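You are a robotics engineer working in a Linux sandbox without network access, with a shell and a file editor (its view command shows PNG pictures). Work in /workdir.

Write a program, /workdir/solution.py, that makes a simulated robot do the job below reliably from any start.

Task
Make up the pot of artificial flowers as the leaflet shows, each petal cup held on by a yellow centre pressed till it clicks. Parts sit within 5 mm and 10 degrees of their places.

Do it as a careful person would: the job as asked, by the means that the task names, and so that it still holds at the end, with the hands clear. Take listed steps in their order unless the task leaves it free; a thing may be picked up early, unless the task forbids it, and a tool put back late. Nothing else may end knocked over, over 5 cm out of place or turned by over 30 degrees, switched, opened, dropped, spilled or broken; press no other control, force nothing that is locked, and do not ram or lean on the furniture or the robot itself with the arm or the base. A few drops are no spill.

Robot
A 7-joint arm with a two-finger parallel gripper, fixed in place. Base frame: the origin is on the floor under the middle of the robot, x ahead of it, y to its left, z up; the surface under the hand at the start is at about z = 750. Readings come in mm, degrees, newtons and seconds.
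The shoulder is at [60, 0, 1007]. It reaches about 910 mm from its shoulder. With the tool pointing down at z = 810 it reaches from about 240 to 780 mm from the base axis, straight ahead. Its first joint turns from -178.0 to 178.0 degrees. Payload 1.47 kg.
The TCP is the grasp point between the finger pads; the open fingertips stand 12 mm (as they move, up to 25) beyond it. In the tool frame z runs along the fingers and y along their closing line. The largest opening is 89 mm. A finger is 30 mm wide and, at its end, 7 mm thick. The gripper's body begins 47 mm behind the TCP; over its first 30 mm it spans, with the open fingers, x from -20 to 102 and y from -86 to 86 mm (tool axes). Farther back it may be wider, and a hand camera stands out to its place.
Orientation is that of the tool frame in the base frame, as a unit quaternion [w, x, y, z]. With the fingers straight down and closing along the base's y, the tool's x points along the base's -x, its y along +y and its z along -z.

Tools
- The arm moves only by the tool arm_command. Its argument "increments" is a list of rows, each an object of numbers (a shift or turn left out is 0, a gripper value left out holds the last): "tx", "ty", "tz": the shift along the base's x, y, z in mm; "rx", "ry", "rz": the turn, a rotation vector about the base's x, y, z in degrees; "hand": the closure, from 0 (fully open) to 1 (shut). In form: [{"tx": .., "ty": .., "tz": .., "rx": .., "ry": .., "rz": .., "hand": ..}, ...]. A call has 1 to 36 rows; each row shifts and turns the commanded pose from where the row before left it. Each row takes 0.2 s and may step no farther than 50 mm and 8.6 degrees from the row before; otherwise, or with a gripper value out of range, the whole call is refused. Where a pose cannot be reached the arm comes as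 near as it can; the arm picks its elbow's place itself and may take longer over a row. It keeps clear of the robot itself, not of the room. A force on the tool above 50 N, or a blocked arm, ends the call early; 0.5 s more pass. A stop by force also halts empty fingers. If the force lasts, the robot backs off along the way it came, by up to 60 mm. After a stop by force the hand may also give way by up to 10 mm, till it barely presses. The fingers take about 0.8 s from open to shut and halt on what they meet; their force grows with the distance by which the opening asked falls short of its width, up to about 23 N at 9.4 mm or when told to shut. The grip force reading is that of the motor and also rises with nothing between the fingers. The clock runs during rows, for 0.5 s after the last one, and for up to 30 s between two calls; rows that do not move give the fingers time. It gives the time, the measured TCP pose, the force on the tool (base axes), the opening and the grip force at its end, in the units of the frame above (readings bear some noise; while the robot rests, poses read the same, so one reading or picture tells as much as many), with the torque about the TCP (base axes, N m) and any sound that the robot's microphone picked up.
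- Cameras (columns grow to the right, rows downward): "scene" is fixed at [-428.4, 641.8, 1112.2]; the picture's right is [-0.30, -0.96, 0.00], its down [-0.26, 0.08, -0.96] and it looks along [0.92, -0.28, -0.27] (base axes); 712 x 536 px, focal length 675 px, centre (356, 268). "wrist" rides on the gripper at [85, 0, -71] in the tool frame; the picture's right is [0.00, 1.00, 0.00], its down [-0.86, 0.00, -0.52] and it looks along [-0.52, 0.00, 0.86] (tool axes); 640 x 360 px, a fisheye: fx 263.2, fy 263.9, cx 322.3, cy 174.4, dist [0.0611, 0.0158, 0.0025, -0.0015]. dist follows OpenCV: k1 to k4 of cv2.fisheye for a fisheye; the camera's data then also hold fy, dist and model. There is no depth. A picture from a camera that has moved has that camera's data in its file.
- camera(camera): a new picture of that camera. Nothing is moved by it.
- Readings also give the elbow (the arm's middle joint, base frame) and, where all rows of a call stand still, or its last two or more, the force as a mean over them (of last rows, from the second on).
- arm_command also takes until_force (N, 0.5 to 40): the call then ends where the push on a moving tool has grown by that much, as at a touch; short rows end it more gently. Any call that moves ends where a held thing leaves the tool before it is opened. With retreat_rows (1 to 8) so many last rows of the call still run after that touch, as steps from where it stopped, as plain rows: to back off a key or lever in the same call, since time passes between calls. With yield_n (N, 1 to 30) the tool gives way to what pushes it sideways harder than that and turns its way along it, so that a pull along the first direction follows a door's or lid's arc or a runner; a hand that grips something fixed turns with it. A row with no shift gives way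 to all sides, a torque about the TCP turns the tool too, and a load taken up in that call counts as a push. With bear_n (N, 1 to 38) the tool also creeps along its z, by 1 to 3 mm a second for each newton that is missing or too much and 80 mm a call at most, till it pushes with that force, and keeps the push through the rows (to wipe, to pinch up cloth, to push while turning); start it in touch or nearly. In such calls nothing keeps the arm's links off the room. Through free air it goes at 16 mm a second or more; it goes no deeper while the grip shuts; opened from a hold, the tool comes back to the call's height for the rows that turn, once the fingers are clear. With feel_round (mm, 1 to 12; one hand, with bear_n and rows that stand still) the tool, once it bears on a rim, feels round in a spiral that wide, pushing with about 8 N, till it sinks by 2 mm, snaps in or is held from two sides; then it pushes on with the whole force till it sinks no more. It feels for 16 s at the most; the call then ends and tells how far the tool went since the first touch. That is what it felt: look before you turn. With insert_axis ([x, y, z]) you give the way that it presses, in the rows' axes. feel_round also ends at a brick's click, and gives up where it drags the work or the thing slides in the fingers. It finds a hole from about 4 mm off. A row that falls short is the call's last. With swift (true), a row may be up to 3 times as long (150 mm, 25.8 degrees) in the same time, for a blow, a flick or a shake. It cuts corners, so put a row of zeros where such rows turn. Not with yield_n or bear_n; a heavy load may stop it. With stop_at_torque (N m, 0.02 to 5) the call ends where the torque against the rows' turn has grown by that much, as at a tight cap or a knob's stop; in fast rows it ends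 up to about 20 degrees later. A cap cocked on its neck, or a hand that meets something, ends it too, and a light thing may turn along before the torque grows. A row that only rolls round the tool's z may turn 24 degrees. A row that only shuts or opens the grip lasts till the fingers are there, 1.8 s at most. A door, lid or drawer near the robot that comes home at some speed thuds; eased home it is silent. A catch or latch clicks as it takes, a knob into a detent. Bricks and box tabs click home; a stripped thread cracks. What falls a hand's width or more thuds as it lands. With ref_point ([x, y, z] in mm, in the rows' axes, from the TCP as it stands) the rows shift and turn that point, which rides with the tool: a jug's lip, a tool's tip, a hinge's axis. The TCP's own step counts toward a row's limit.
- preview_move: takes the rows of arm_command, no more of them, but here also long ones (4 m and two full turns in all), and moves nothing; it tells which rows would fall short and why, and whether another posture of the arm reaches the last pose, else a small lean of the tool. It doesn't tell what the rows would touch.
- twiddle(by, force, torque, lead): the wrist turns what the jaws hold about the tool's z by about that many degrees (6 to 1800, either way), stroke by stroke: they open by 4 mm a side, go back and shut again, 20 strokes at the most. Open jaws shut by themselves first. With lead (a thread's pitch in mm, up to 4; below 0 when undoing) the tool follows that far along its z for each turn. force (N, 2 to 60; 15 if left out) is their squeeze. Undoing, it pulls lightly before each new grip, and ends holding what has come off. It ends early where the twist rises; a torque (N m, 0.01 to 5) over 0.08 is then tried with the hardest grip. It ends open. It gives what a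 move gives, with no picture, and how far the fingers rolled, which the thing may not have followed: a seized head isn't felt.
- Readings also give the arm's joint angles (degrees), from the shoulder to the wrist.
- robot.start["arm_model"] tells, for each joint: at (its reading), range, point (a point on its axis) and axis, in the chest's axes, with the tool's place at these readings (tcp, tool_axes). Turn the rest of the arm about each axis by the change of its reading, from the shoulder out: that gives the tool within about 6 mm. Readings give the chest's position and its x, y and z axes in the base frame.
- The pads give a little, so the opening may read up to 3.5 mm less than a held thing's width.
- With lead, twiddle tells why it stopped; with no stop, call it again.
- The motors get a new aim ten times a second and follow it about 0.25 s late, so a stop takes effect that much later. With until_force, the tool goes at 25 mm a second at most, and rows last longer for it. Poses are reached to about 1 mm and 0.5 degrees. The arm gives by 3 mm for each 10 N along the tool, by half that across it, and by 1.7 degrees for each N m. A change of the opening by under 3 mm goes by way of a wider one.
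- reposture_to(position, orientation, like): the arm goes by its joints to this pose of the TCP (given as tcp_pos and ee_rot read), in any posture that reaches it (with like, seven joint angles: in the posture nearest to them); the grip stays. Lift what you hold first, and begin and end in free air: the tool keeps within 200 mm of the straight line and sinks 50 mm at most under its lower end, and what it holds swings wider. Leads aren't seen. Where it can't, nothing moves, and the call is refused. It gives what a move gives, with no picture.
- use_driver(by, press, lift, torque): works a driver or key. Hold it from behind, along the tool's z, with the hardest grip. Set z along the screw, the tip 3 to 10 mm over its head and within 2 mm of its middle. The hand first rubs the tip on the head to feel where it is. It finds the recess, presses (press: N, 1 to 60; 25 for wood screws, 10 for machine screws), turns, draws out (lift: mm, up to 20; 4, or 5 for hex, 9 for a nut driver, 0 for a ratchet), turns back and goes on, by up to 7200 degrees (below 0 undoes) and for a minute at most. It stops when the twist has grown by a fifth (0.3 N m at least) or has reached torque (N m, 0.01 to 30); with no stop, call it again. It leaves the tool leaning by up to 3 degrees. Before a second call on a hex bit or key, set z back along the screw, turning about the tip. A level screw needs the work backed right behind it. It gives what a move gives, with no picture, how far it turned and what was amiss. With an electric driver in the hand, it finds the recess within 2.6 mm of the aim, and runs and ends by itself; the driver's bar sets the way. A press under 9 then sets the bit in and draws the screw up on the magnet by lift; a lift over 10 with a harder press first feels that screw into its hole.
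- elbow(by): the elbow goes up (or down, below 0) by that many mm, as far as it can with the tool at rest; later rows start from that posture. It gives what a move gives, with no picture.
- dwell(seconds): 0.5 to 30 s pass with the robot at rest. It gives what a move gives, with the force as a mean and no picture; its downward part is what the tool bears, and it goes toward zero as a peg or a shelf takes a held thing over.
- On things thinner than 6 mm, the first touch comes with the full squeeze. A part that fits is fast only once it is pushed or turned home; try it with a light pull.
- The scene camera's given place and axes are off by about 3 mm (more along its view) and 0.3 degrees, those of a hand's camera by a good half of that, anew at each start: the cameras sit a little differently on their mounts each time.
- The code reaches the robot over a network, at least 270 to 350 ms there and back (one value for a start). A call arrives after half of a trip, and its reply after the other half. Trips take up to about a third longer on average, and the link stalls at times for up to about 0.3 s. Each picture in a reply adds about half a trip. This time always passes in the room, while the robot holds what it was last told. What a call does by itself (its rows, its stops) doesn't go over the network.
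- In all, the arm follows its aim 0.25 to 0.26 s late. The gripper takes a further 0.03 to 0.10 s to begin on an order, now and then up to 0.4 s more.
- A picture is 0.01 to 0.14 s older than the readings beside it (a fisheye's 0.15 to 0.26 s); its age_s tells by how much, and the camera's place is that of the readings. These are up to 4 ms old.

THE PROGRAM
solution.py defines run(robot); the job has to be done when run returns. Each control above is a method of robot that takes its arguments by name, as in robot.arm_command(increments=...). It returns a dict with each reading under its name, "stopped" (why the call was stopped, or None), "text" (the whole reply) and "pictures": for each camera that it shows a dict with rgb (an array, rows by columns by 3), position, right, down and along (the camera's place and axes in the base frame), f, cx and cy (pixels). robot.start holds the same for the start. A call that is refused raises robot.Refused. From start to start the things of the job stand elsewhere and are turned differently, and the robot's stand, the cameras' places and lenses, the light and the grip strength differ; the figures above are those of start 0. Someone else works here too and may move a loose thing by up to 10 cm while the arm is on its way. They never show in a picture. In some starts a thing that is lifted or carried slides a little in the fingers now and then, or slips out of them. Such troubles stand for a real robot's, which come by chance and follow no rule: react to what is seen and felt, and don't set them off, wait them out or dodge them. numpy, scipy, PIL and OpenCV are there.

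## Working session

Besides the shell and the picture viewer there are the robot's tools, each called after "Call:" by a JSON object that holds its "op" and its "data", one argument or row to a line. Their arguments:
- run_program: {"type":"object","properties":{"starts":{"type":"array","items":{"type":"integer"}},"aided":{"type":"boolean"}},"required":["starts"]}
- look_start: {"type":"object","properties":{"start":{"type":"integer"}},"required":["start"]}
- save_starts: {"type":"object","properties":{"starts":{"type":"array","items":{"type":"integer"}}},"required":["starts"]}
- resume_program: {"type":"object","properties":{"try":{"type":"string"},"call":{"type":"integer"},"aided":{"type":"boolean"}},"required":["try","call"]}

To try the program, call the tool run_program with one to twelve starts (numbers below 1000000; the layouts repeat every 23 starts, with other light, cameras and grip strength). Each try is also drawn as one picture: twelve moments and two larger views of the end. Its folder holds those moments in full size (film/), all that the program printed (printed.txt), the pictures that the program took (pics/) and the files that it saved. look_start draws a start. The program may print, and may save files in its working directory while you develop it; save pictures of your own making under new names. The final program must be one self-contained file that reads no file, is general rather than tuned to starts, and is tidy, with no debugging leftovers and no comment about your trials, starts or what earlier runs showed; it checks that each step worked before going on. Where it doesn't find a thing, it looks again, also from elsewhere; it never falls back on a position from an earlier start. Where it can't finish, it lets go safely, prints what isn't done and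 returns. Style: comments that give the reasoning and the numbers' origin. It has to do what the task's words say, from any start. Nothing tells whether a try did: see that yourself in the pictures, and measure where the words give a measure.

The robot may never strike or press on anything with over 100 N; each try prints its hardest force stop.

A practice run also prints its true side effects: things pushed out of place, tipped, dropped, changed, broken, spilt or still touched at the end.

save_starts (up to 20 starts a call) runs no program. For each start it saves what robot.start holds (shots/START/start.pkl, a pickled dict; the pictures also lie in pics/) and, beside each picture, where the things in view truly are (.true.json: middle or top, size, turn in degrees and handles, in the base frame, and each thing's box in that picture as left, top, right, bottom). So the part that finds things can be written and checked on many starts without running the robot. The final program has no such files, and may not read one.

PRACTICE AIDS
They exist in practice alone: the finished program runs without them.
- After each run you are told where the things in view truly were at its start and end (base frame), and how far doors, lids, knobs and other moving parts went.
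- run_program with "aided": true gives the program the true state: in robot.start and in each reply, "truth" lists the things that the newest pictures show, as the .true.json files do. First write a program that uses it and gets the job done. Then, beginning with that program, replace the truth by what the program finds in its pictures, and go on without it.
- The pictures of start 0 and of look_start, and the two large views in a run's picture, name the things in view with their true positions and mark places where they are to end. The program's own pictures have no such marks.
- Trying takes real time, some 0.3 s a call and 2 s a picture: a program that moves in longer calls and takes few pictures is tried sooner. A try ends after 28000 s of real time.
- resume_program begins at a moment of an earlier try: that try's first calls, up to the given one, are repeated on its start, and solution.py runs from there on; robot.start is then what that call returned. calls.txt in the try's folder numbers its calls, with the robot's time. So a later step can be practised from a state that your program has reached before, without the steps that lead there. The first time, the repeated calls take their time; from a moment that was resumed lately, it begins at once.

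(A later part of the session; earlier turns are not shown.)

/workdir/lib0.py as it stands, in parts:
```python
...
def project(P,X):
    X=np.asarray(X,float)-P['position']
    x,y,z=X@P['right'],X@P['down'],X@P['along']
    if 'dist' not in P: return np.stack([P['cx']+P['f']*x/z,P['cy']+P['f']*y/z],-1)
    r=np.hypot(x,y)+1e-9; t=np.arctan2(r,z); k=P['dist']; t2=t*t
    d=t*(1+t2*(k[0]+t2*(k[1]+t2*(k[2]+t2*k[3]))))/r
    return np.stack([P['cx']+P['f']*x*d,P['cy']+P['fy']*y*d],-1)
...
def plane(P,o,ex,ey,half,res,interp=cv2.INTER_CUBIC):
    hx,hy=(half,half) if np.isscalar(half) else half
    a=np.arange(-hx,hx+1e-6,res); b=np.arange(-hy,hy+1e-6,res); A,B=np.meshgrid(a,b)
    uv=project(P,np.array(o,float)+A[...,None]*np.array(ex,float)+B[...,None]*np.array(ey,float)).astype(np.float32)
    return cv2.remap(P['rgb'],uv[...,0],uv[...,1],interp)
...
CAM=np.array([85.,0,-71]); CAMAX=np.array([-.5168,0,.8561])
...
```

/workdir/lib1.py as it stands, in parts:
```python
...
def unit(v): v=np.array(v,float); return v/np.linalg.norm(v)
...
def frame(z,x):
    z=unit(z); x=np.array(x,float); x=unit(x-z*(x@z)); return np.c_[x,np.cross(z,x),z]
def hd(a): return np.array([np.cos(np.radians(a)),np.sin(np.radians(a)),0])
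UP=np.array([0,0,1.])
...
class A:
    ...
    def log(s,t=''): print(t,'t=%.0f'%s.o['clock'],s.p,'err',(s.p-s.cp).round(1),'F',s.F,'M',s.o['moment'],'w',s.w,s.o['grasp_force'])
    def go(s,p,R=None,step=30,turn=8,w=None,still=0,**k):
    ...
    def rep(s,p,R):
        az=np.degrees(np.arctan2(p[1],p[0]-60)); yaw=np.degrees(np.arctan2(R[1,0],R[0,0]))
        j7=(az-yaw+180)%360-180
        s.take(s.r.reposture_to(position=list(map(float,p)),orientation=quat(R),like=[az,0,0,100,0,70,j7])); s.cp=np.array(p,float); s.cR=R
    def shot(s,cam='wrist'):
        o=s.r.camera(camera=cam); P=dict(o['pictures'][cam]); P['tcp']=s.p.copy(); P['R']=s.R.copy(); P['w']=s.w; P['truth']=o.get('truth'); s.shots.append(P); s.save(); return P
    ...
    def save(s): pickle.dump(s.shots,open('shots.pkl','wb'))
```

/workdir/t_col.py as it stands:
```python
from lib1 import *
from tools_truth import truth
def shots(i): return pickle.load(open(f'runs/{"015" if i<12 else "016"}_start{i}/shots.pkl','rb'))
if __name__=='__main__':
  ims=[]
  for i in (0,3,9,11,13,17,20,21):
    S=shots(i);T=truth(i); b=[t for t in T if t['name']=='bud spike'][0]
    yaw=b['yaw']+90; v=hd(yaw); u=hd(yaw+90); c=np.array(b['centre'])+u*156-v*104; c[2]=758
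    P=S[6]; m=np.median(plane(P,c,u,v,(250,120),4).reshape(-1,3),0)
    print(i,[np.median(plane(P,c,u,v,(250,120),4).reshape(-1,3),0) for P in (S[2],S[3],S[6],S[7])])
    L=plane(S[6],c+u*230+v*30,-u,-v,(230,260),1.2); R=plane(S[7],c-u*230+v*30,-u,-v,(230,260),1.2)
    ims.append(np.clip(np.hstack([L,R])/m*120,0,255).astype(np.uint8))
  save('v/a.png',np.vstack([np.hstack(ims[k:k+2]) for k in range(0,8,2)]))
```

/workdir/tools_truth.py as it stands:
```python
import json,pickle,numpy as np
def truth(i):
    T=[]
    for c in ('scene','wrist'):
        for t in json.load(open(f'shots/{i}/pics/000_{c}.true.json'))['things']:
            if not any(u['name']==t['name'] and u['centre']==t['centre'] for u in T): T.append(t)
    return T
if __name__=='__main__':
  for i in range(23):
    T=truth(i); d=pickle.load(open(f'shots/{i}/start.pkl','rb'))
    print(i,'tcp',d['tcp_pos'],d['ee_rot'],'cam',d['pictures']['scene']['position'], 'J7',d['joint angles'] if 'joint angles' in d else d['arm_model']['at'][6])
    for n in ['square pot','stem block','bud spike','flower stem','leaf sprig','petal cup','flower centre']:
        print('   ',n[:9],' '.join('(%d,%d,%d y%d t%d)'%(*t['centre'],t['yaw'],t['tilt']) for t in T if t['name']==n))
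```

View /workdir/v/a.png

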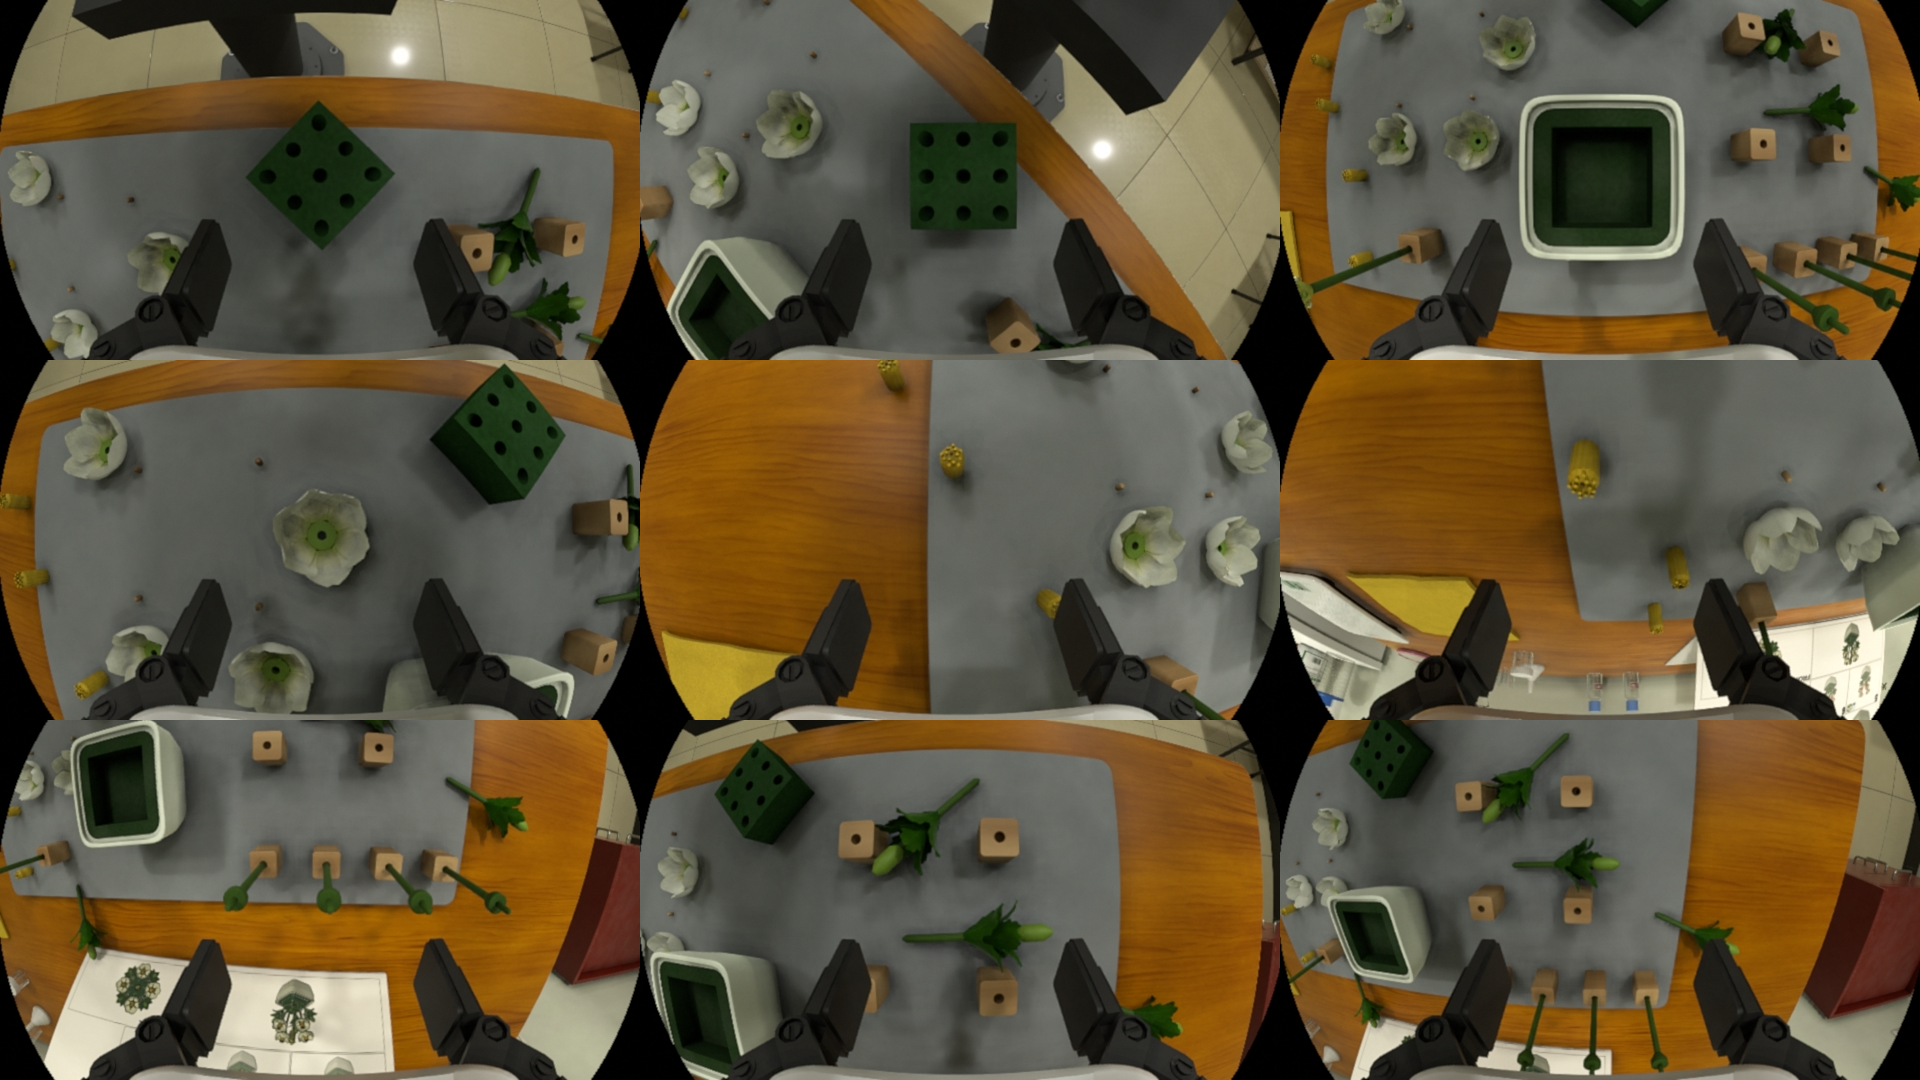

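View /workdir/v/b.png

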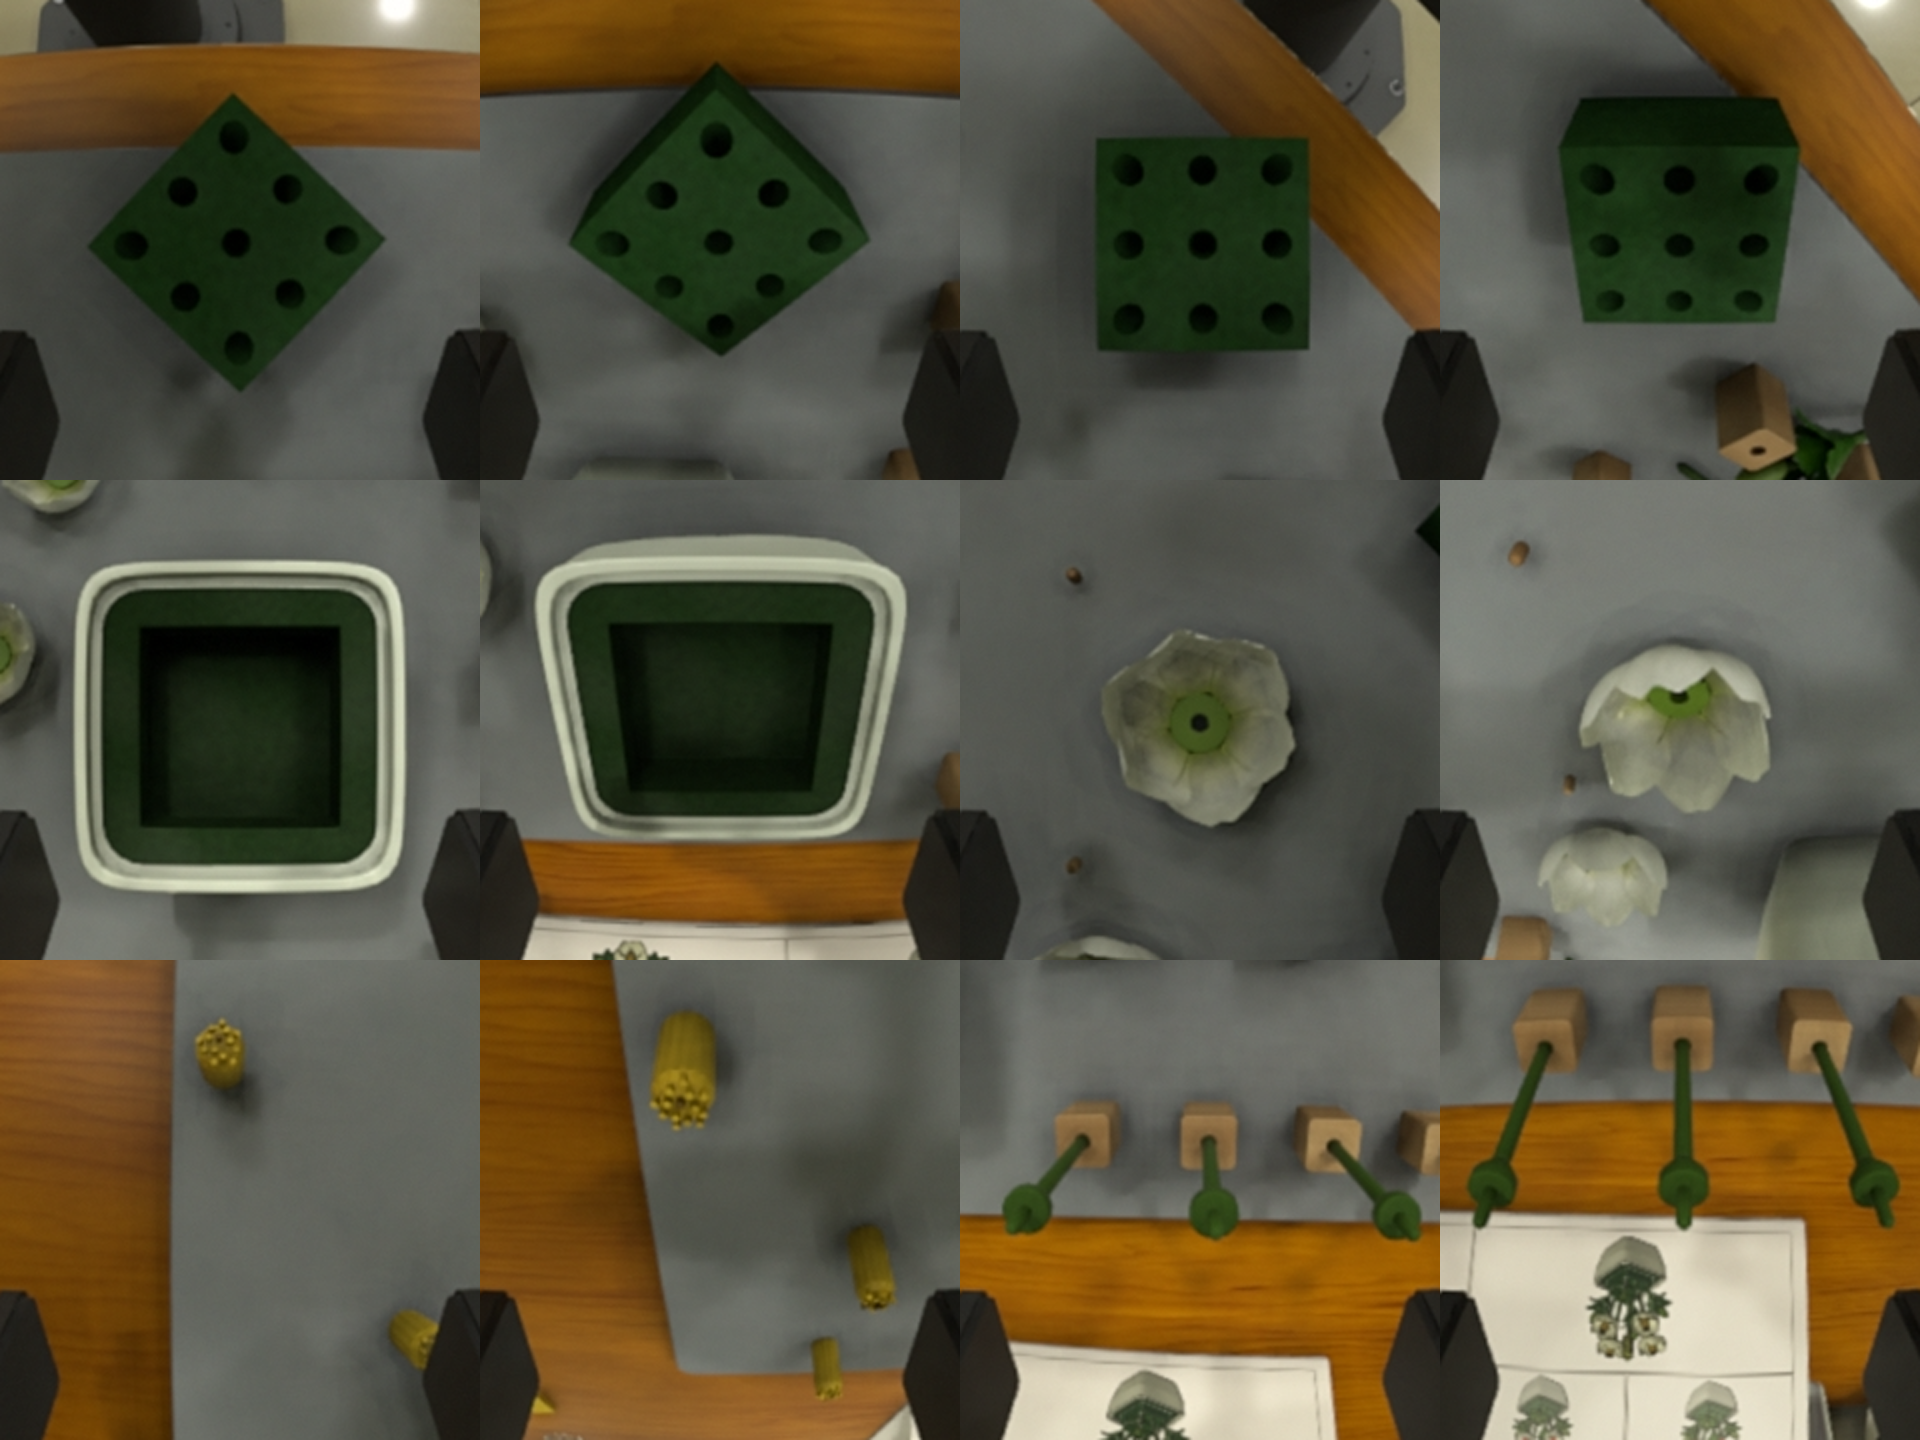

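```bash
cd /workdir && python -c "
from lib1 import *
ims=[]
for r in ('008','009','010','011','012'):
    S=pickle.load(open(f'runs/{r}_start7/shots.pkl','rb'))
    ims+=[(r,k,s['rgb']) for k,s in enumerate(S) if 'dist' in s]
out=[]
for r,k,i in ims:
    c=np.ascontiguousarray(i[40:360,170:470]); cv2.putText(c,f'{r}:{k}',(3,14),0,.5,(255,255,0),1); out.append(c)
while len(out)%7: out.append(out[0]*0)
save('v/b.png',np.vstack([np.hstack(out[k:k+7]) for k in range(0,len(out),7)]))
S=pickle.load(open('runs/004_start7/shots.pkl','rb'))
save('v/a.png',np.vstack([np.hstack([S[k]['rgb'] for k in kk]) for kk in ((0,1,2),(3,4,5))]))
"
```

```text
(no output)
```

View /workdir/v/b.png

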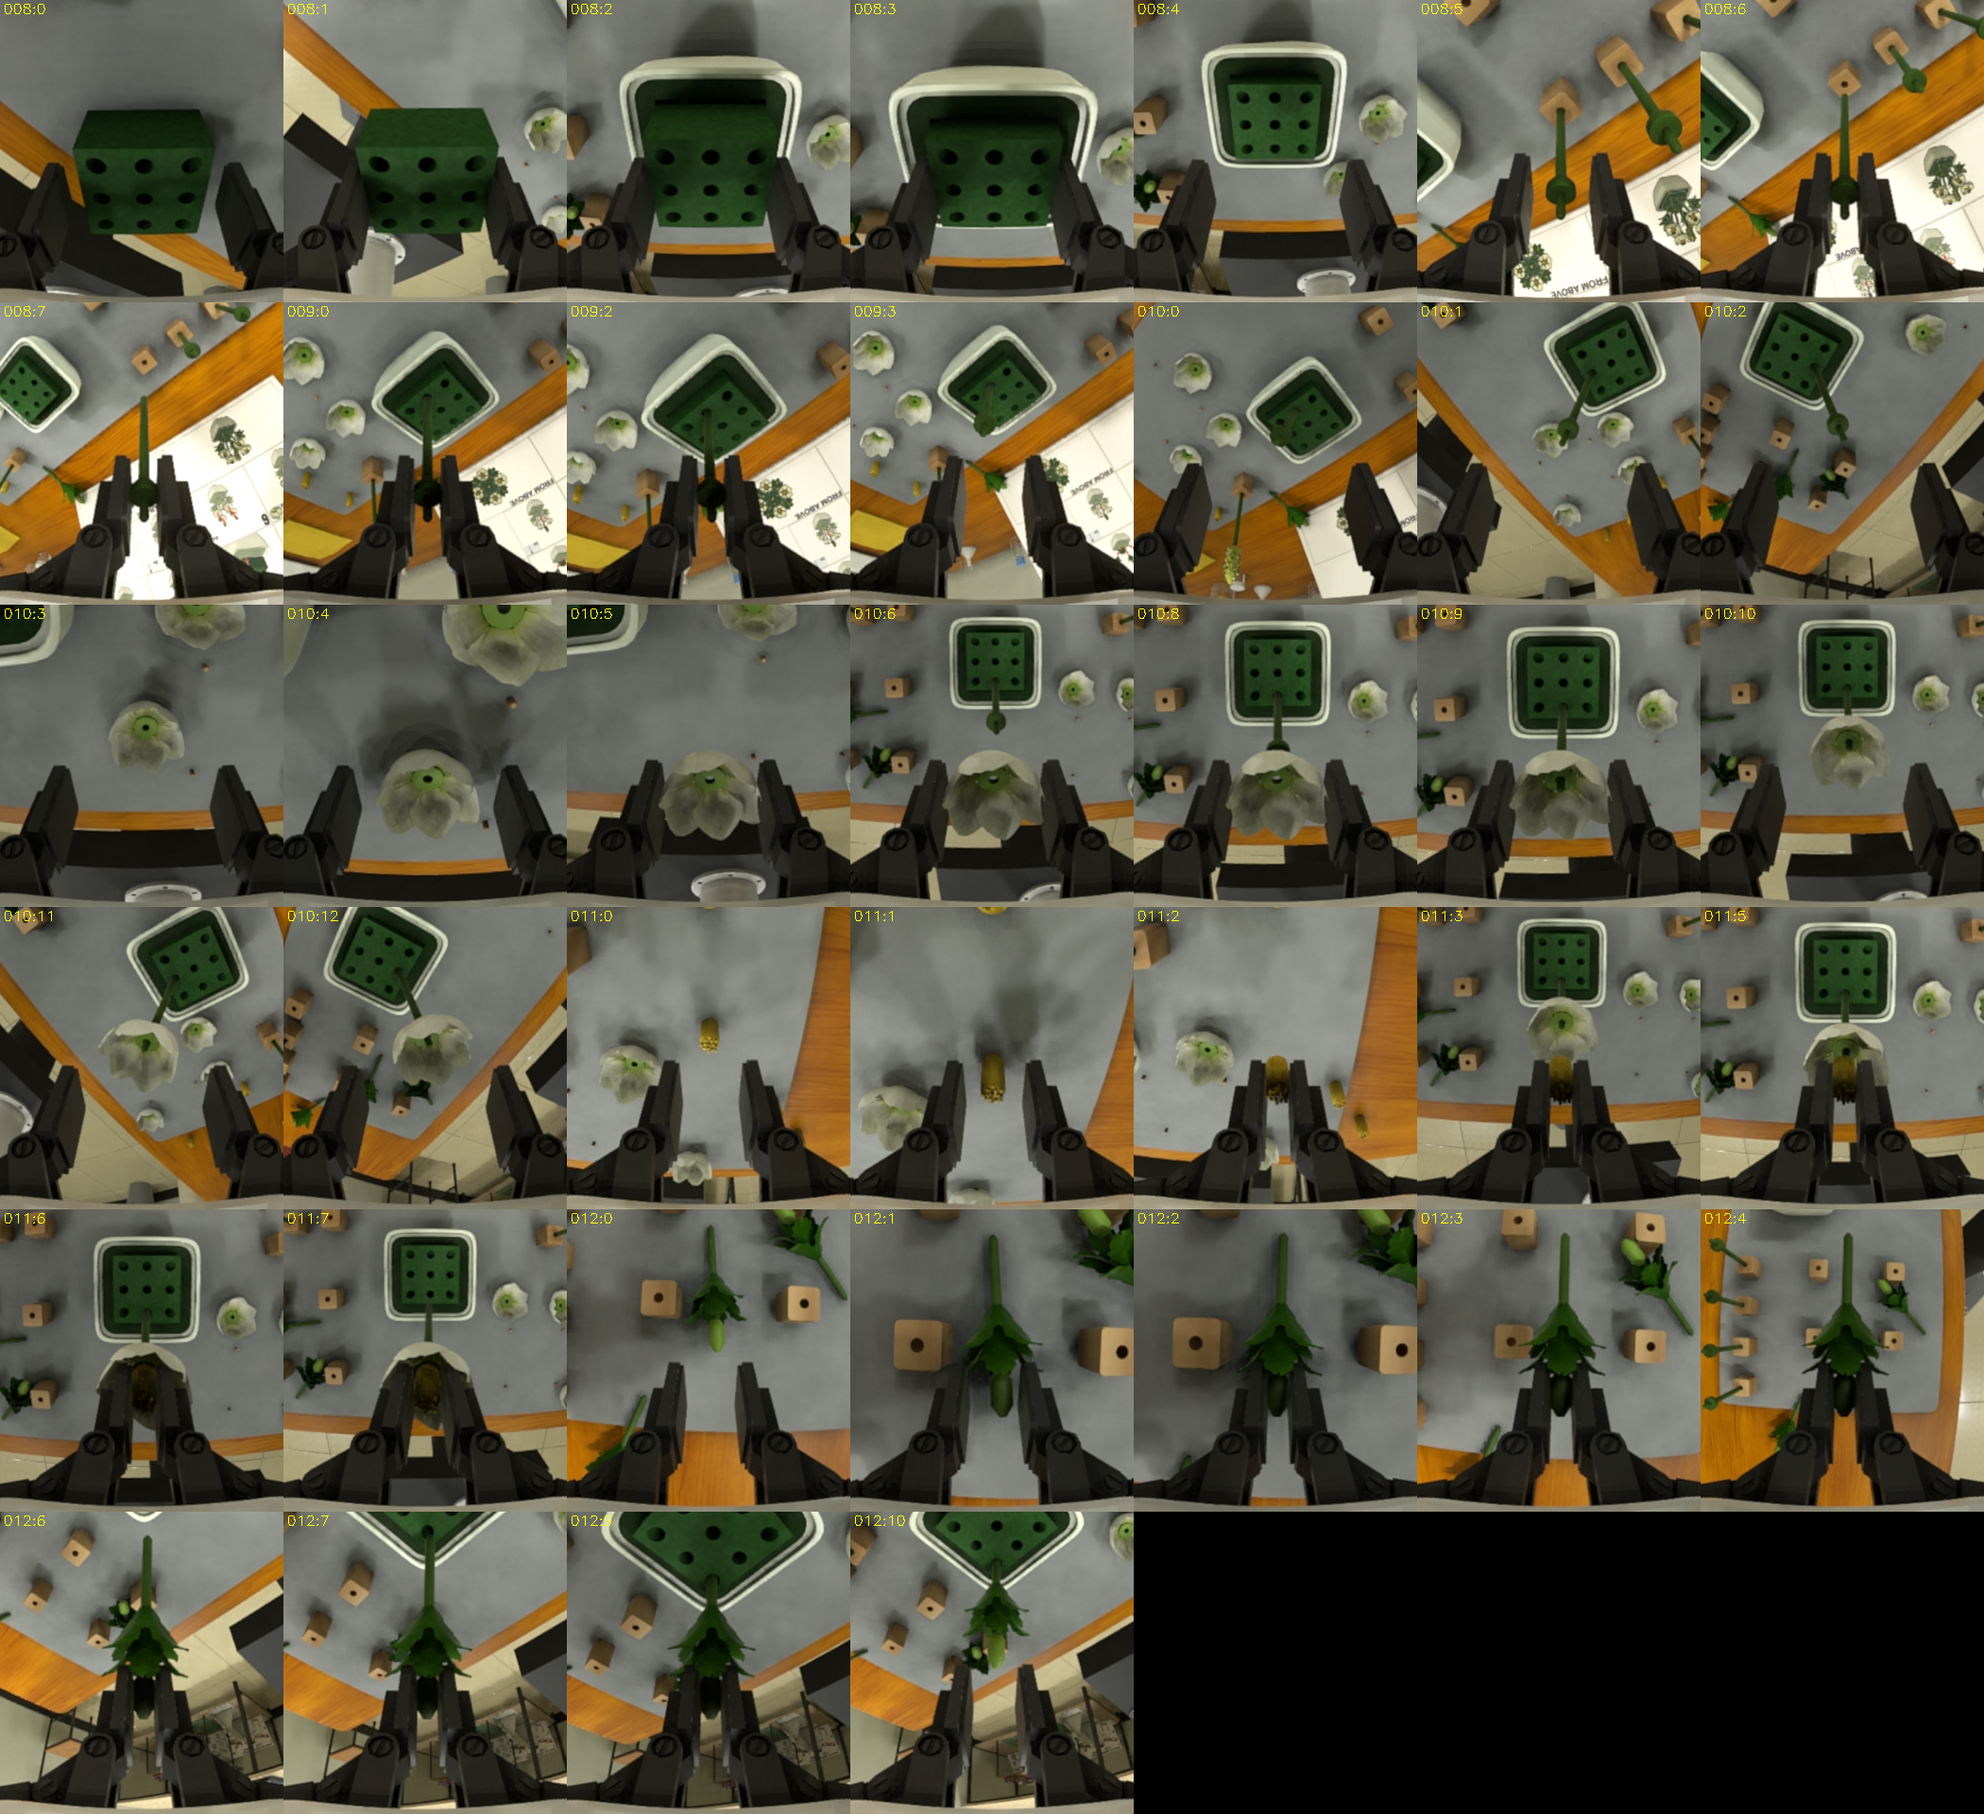

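View /workdir/v/a.png

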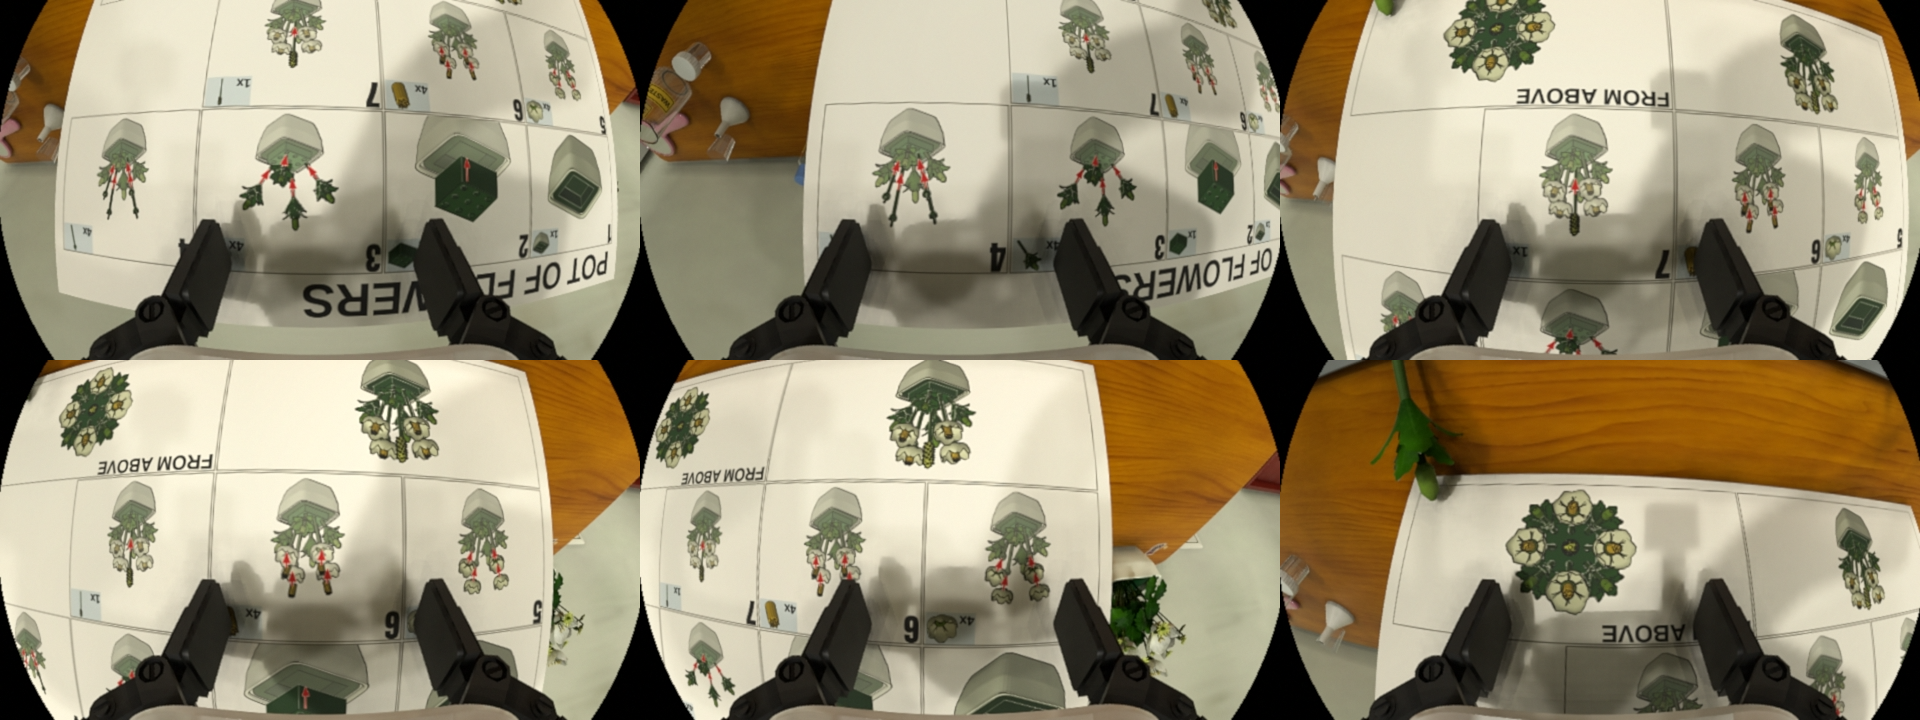

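```bash
cd /workdir && cat > t_stats.py <<'EOF'
from t_col import *
import collections
D=collections.defaultdict(list)
def samp(P,X):
    uv=project(P,X).astype(np.float32).reshape(-1,1,2)
    ok=(uv[:,0,0]>120)&(uv[:,0,0]<520)&(uv[:,0,1]>3)&(uv[:,0,1]<215)
    return cv2.remap(P['rgb'],uv[...,0],uv[...,1],cv2.INTER_LINEAR)[:,0][ok].astype(float)
for i in range(23):
    S=shots(i);T=truth(i); b=[t for t in T if t['name']=='bud spike'][0]
    yaw=b['yaw']+90; v=hd(yaw); u=hd(yaw+90); c=np.array(b['centre'])+u*156-v*104; c[2]=758
    gains=[]
    for P in S[1:]:
        m=np.median(plane(P,c,u,v,(250,120),4).reshape(-1,3),0)
        g=np.array([c+u*a+v*bb for a in range(-300,301,10) for bb in range(-140,141,10)])
        s=samp(P,g); s=s[(s.max(1)-s.min(1))<.35*s.max(1)]; m=np.median(s,0); gains.append(m)
    gains=np.array(gains); wb=np.median(gains/gains[:,1:2],0)
    print(i,wb.round(2),(gains/gains[:,1:2]).std(0).round(3),gains[:,1])
    for P,m in zip(S[1:],gains):
        def add(k,X):
            s=samp(P,np.array(X,float).reshape(-1,3))
            for x in s: D[k].append([*(x/wb),m[1],i])
        add('table',[c+u*a+v*bb-UP*8 for a in (-370,400,450) for bb in range(-100,141,20)])
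        add('cloth',[c-u*480+v*140-UP*8])
        for t in T:
            p=np.array(t['centre'],float); n=t['name']
            if n=='flower stem': add('stemhead',p+UP*45); add('holder',[p-UP*35+u*7,p-UP*35-v*7])
            if n=='bud spike': add('spikehead',[p+UP*z for z in (55,65,75)])
            if n=='petal cup' and t['tilt']<3:
                if np.linalg.norm((P['position']-p)[:2])<170: add('disc',[p-UP*6+hd(a)*5.5 for a in range(0,360,90)]); add('petal',[p+UP*3+hd(a)*18 for a in range(0,360,45)])
            if n=='flower centre': add('centre',p)
            if n=='stem block': add('block',[p+UP*17+hd(t['yaw']+45+a)*14 for a in range(0,360,90)])
            if n=='square pot': add('rim',[p+UP*33+hd(t['yaw']+a)*47 for a in range(0,360,90)]); add('insert',[p+UP*27+hd(t['yaw']+a)*35 for a in range(0,360,90)])
for k,x in D.items():
    x=np.array(x); a=np.log((x[:,0]+3)/(x[:,1]+3)); b=np.log((x[:,2]+3)/(x[:,1]+3)); l=x[:,1]/x[:,3]
    q=lambda y:np.percentile(y,[2,10,50,90,98]).round(2)
    print('%-10s'%k,len(x),'a',q(a),'b',q(b),'G/mat',q(l))
EOF
python t_stats.py
```

```text
0 [0.99 1.   0.95] [0.005 0.    0.008] [115. 111. 111. 108. 111. 104.  92. 104.]
1 [1.01 1.   0.92] [0.007 0.    0.007] [86. 94. 91. 91. 90. 89. 98. 90.]
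2 [1.08 1.   0.92] [0.006 0.    0.007] [118. 140. 131. 125. 130. 125. 133. 134.]
3 [0.98 1.   0.93] [0.007 0.    0.008] [101.  94.  88.  97. 101.  96. 102. 114.]
4 [1.   1.   0.91] [0.007 0.    0.006] [ 92.  99. 104.  89.  84.  93.  99.  95.]
5 [1.04 1.   0.91] [0.004 0.    0.006] [120. 133. 118. 117. 122. 120. 129. 122.]
6 [0.95 1.   0.92] [0.005 0.    0.006] [106. 100. 100. 107.  90. 102. 103.  96.]
7 [0.98 1.   0.92] [0.006 0.    0.006] [ 95. 108. 107. 100. 102. 112. 102.  99.]
8 [1.03 1.   0.89] [0.004 0.    0.007] [ 99.  115.   91.   89.   92.  103.5  98.5 103. ]
9 [0.84 1.   1.01] [0.007 0.    0.017] [ 96. 106. 100. 101. 102. 113. 113. 100.]
10 [1.04 1.   0.9 ] [0.005 0.    0.006] [103. 124. 115. 108. 108. 111. 110. 111.]
11 [1.14 1.   0.84] [0.007 0.    0.007] [65. 73. 63. 68. 65. 71. 67. 64.]
12 [1.01 1.   0.91] [0.004 0.    0.008] [111. 113. 108. 101. 104. 106. 117. 109.]
13 [1.04 1.   0.93] [0.003 0.    0.005] [123.  132.  125.  116.5 117.  127.  124.  113. ]
14 [1.   1.   0.89] [0.004 0.    0.007] [ 97. 100.  99.  90. 101.  97. 102. 103.]
15 [0.95 1.   0.96] [0.006 0.    0.012] [ 95.  97.  93.  89.  87.  97. 100.  85.]
16 [0.99 1.   0.93] [0.005 0.    0.006] [123. 115. 122. 101. 111. 119. 136. 103.]
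17 [1.01 1.   0.89] [0.003 0.    0.012] [107. 113. 105. 105. 106. 108. 112.  98.]
18 [1.02 1.   0.91] [0.005 0.    0.009] [131.  157.  135.  132.  131.5 148.5 127.  117. ]
19 [0.97 1.   0.93] [0.004 0.    0.004] [110. 113. 107.  97. 103. 106. 108. 103.]
20 [0.98 1.   0.9 ] [0.005 0.    0.009] [108. 118. 107. 111. 122.  91. 107. 110.]
21 [0.9 1.  1. ] [0.005 0.    0.01 ] [107.  99. 102. 103. 100. 115. 108. 108.]
22 [0.99 1.   0.97] [0.006 0.    0.014] [61. 81. 70. 78. 72. 79. 68. 71.]
table      2102 a [0.17 0.45 0.51 0.56 0.59] b [-3.47 -3.07 -1.99 -0.91 -0.64] G/mat [0.57 0.65 0.84 1.02 1.11]
cloth      46 a [0.17 0.17 0.18 0.2  0.2 ] b [-1.38 -1.29 -1.23 -1.18 -1.17] G/mat [1.26 1.32 1.42 1.52 1.58]
disc       434 a [-0.21 -0.2  -0.17 -0.13 -0.08] b [-1.01 -0.92 -0.79 -0.63 -0.54] G/mat [0.63 0.77 0.99 1.1  1.16]
petal      848 a [-0.01  0.    0.01  0.02  0.03] b [-0.3  -0.24 -0.15 -0.08 -0.06] G/mat [0.75 0.87 1.23 1.59 1.69]
centre     60 a [0.18 0.19 0.2  0.23 0.24] b [-1.53 -1.45 -1.3  -1.15 -1.11] G/mat [0.76 0.86 1.01 1.25 1.48]
rim        249 a [-0.04 -0.03 -0.01  0.01  0.02] b [-0.13 -0.1  -0.07 -0.03  0.03] G/mat [0.96 1.26 1.74 2.14 2.29]
insert     263 a [-0.47 -0.42 -0.35 -0.26 -0.22] b [-0.78 -0.68 -0.57 -0.41 -0.38] G/mat [0.33 0.38 0.48 0.57 0.62]
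holder     736 a [-0.32 -0.24  0.21  0.27  0.29] b [-1.29 -0.83 -0.4  -0.33 -0.3 ] G/mat [0.31 0.43 0.94 1.28 1.43]
block      206 a [-0.69 -0.62 -0.54 -0.49 -0.48] b [-0.89 -0.81 -0.68 -0.63 -0.61] G/mat [0.48 0.51 0.61 0.67 0.69]
stemhead   184 a [-0.38 -0.34 -0.29 -0.25 -0.23] b [-1.25 -0.96 -0.75 -0.65 -0.61] G/mat [0.33 0.38 0.51 0.63 0.74]
spikehead  138 a [-0.04 -0.01  0.01  0.03  0.05] b [-1.16 -1.06 -0.9  -0.56 -0.41] G/mat [0.73 0.83 1.01 1.29 1.6 ]
```

```bash
cd /workdir && cat > solution.py <<'EOF'
import sys; sys.path.insert(0,'/workdir')
from lib1 import *
from tools_truth import truth
import os
def run(robot):
    a=A(robot); os.chdir(os.getcwd())
    cwd=os.getcwd(); os.chdir('/workdir'); T=truth(3); os.chdir(cwd)
    def look(target,dist,yaw,pitch):
        R=frame(-UP*np.cos(np.radians(pitch+31.1))+hd(yaw)*np.sin(np.radians(pitch+31.1)),hd(yaw)+UP*.5) 
        return np.array(target,float)-R@CAMAX*dist-R@CAM,R
    def side(target,dist,yaw,pitch):
        # camera on the far side of the tool, looking back
        R=frame(-UP*np.cos(np.radians(pitch-31.1))-hd(yaw)*np.sin(np.radians(pitch-31.1)),hd(yaw))
        return np.array(target,float)-R@CAMAX*dist-R@CAM,R
    a.go([a.p[0],a.p[1],1120]); a.rep(*look([500,0,800],330,0,-7))
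    def at(p,R):
        a.go([a.p[0],a.p[1],max(a.p[2],1010)]); a.go([p[0],p[1],max(p[2],1010)],R); a.go(p,R,still=3); a.log(); a.shot()
    def tilt(c,yaw,t):
        R=frame(-UP*np.cos(np.radians(t))+hd(yaw)*np.sin(np.radians(t)),hd(yaw)*np.cos(np.radians(t))+UP*np.sin(np.radians(t)))
        return np.array(c,float)-R@CAM,R
    # stem from the side, camera 55 mm away
    at(*tilt([592+62,151-10,930],0,-25))
    at(*tilt([592,151-70,915],-90,-20))
    # spike
    at(*tilt([580,-129+70,960],90,-25))
    # centre near (709,-224)
    at(*tilt([709,-224+60,850],90,0))
    # cup near (340,-188)
    at(*tilt([340,-188+110,855],90,-15))
    # pot
    at(*tilt([541,41,930],25,31))
    at(*tilt([541-130,41-60,885],-155+180+180-10,-15))
EOF
cat > t_prof.py <<'EOF'
from t_col import *
def grid(P,foot,axis,s0,s1,half,res=.1):
    foot=np.array(foot,float); axis=unit(axis); m=foot+axis*(s0+s1)/2
    d=unit(np.cross(axis,m-P['position']))
    im=plane(P,m,d,-axis,(half,(s1-s0)/2),res); im=np.clip((im/255.)**.7*255,0,255).astype(np.uint8)
    for s in range(int(np.ceil(s0/5))*5,int(s1)+1,5):
        y=int((s1-s)/res); cv2.line(im,(0,y),(14,y),(255,0,0),1); cv2.putText(im,str(s),(15,y+4),0,.35,(255,0,0),1)
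        for x in range(-30,31,5): cv2.circle(im,(int((half+x)/res),y),1,(255,0,0),-1)
    print('angle',np.degrees(np.arccos(-axis@unit(m-P['position']))),'dist',np.linalg.norm(m-P['position']))
    return im
def row(ims):
    h=max(i.shape[0] for i in ims); return np.hstack([np.pad(i,((0,h-i.shape[0]),(0,4),(0,0))) for i in ims])
EOF
echo ok
```

```text
ok
```

```bash
cd /workdir && python -c "
from t_col import *
S=shots(3); print(onz(S[1],np.array([[304,103],[302,155],[274,43]]),771))
" && python - <<'EOF'
s=open('/workdir/solution.py').read()
s=s.replace("at(*tilt([709,-224+60,850],90,0))","at(*tilt([CX,CY+62,855],90,-8))").replace("[541,41,930]","[541,41,965]")
s=s.replace("    at(*tilt([541-130,41-60,885],-155+180+180-10,-15))\n","")
open('/workdir/solution.py','w').write(s)
EOF
```

```text
[[ 474.92876896 -252.81305585  771.        ]
 [ 412.72167979 -251.29237183  771.        ]
 [ 550.37860288 -214.26800511  771.        ]]
```

```bash
cd /workdir && sed -i 's/CX,CY+62/413,-251+62/; s/at(\*tilt(\[413,-251+62,855\],90,-8))/at(*tilt([413+62,-251,855],0,-8))/' solution.py && grep -n "413" solution.py
```

```text
27:    at(*tilt([413+62,-251,855],0,-8))
```

Call:
{"op": "run_program", "data": {
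  "starts": [3],
  "aided": true
}}

```text
start 3: the program ran to its end; ended at 55 s after 26 calls; force stops 0; side effects: none; picture: runs/017_start3/film.png
truly, at the start (base frame, mm): square pot middle [541.0, 41.0, 791.0], turned -65.0 degrees; stem block middle [355.0, 17.0, 775.0], turned -118.0 degrees; flower stem middle [592.0, 151.0, 825.0], turned -89.0 degrees; petal cup middle [497.0, -66.0, 770.0], turned -82.0 degrees; flower stem middle [591.0, 206.0, 825.0], turned -89.0 degrees; petal cup middle [465.0, -186.0, 770.0], turned -107.0 degrees; flower stem middle [591.0, 261.0, 825.0], turned -89.0 degrees; petal cup middle [340.0, -91.0, 770.0], turned -113.0 degrees; flower stem middle [590.0, 316.0, 825.0], turned -89.0 degrees; petal cup middle [340.0, -188.0, 770.0], turned -55.0 degrees; leaf sprig middle [465.0, 335.0, 772.0], turned 90.0 degrees; leaf sprig middle [301.0, 300.0, 767.0], turned -167.0 degrees; leaf sprig middle [403.0, 81.0, 773.0], turned -25.0 degrees; leaf sprig middle [550.0, 338.0, 777.0], turned 110.0 degrees; bud spike middle [580.0, -129.0, 848.0], turned -89.0 degrees; flower centre middle [709.0, -224.0, 762.0], turned 131.0 degrees
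truly, at the end (base frame, mm): square pot middle [541.0, 41.0, 791.0], turned -65.0 degrees; stem block middle [355.0, 17.0, 775.0], turned -118.0 degrees; flower stem middle [592.0, 151.0, 825.0], turned -89.0 degrees; petal cup middle [497.0, -66.0, 770.0], turned -82.0 degrees; flower stem middle [591.0, 206.0, 825.0], turned -89.0 degrees; petal cup middle [465.0, -186.0, 770.0], turned -107.0 degrees; flower stem middle [591.0, 261.0, 825.0], turned -89.0 degrees; petal cup middle [340.0, -91.0, 770.0], turned -113.0 degrees; flower stem middle [590.0, 316.0, 825.0], turned -89.0 degrees; petal cup middle [340.0, -188.0, 770.0], turned -55.0 degrees; leaf sprig middle [465.0, 335.0, 772.0], turned 90.0 degrees; leaf sprig middle [301.0, 300.0, 767.0], turned -167.0 degrees; leaf sprig middle [403.0, 81.0, 773.0], turned -25.0 degrees; leaf sprig middle [550.0, 338.0, 777.0], turned 110.0 degrees; bud spike middle [580.0, -129.0, 848.0], turned -89.0 degrees; flower centre middle [709.0, -224.0, 762.0], turned 131.0 degrees
 t=10 [547.1 140.8 900.6] err [ 0.1 -0.2 -1. ] F [0.6 0.2 0.7] M [-0.02, 0.0, 0.0] w 88.8 0.0
 t=18 [593.3 186.8 873.4] err [ 1.3  1.6 -4. ] F [ 0.3 -0.5  0.3] M [-0.03, -0.02, 0.03] w 88.8 0.1
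 t=28 [ 579.9 -163.   933.2] err [-0.1  3.   1.6] F [-0.5 -0.7  0.4] M [-0.02, -0.01, -0.03] w 88.8 0.0
 t=37 [ 380.3 -250.2  796.8] err [-0.6  0.8  0.3] F [-0.4  0.2 -0.5] M [0.0, 0.02, 0.04] w 88.8 0.0
 t=46 [ 341.  -175.9  806.6] err [ 1.   2.6 -1.8] F [ 0.3  0.  -1. ] M [0.03, 0.01, 0.02] w 88.8 0.0
 t=54 [503.4  30.4 859.8] err [-4.7  4.7 -0.6] F [-0.4  0.4 -0.9] M [0.0, 0.0, -0.03] w 88.8 0.0
```

```bash
cd /workdir && cat runs/017_start3/calls.txt | cut -c1-150 | tail -12; python -c "
from t_prof import *
S=pickle.load(open('runs/017_start3/shots.pkl','rb'))
ims=[grid(S[0],[592,151,762],UP,85,132,12,.06),grid(S[1],[592,151,762],UP,85,132,12,.06),grid(S[2],[580,-129,762],UP,110,180,14,.09),grid(S[3],[412.7,-251.3,758],UP,-8,33,12,.052),grid(S[4],[340,-188,758],UP,-15,45,29,.1)]
top=row(ims); bot=np.hstack([S[k]['rgb'] for k in (1,3,5)]); W=max(top.shape[1],bot.shape[1])
save('v/a.png',np.vstack([np.pad(x,((0,0),(0,W-x.shape[1]),(0,0))) for x in (top,bot)]))
"
```

```text
15 30.4 s arm_command
16 33.6 s arm_command
17 36.7 s arm_command
18 37.1 s camera
19 39.7 s arm_command
20 43.0 s arm_command
21 45.8 s arm_command
22 46.2 s camera
23 48.6 s arm_command
24 51.4 s arm_command
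25 53.9 s arm_command
26 54.2 s camera
angle 46.17942932242231 dist 85.93270622993317
angle 58.03335016116643 dist 79.33126748010523
angle 53.14341571782009 dist 92.3619510404582
angle 35.42716757809741 dist 105.29506161259413
angle 54.54367930029535 dist 139.46300584742895
```

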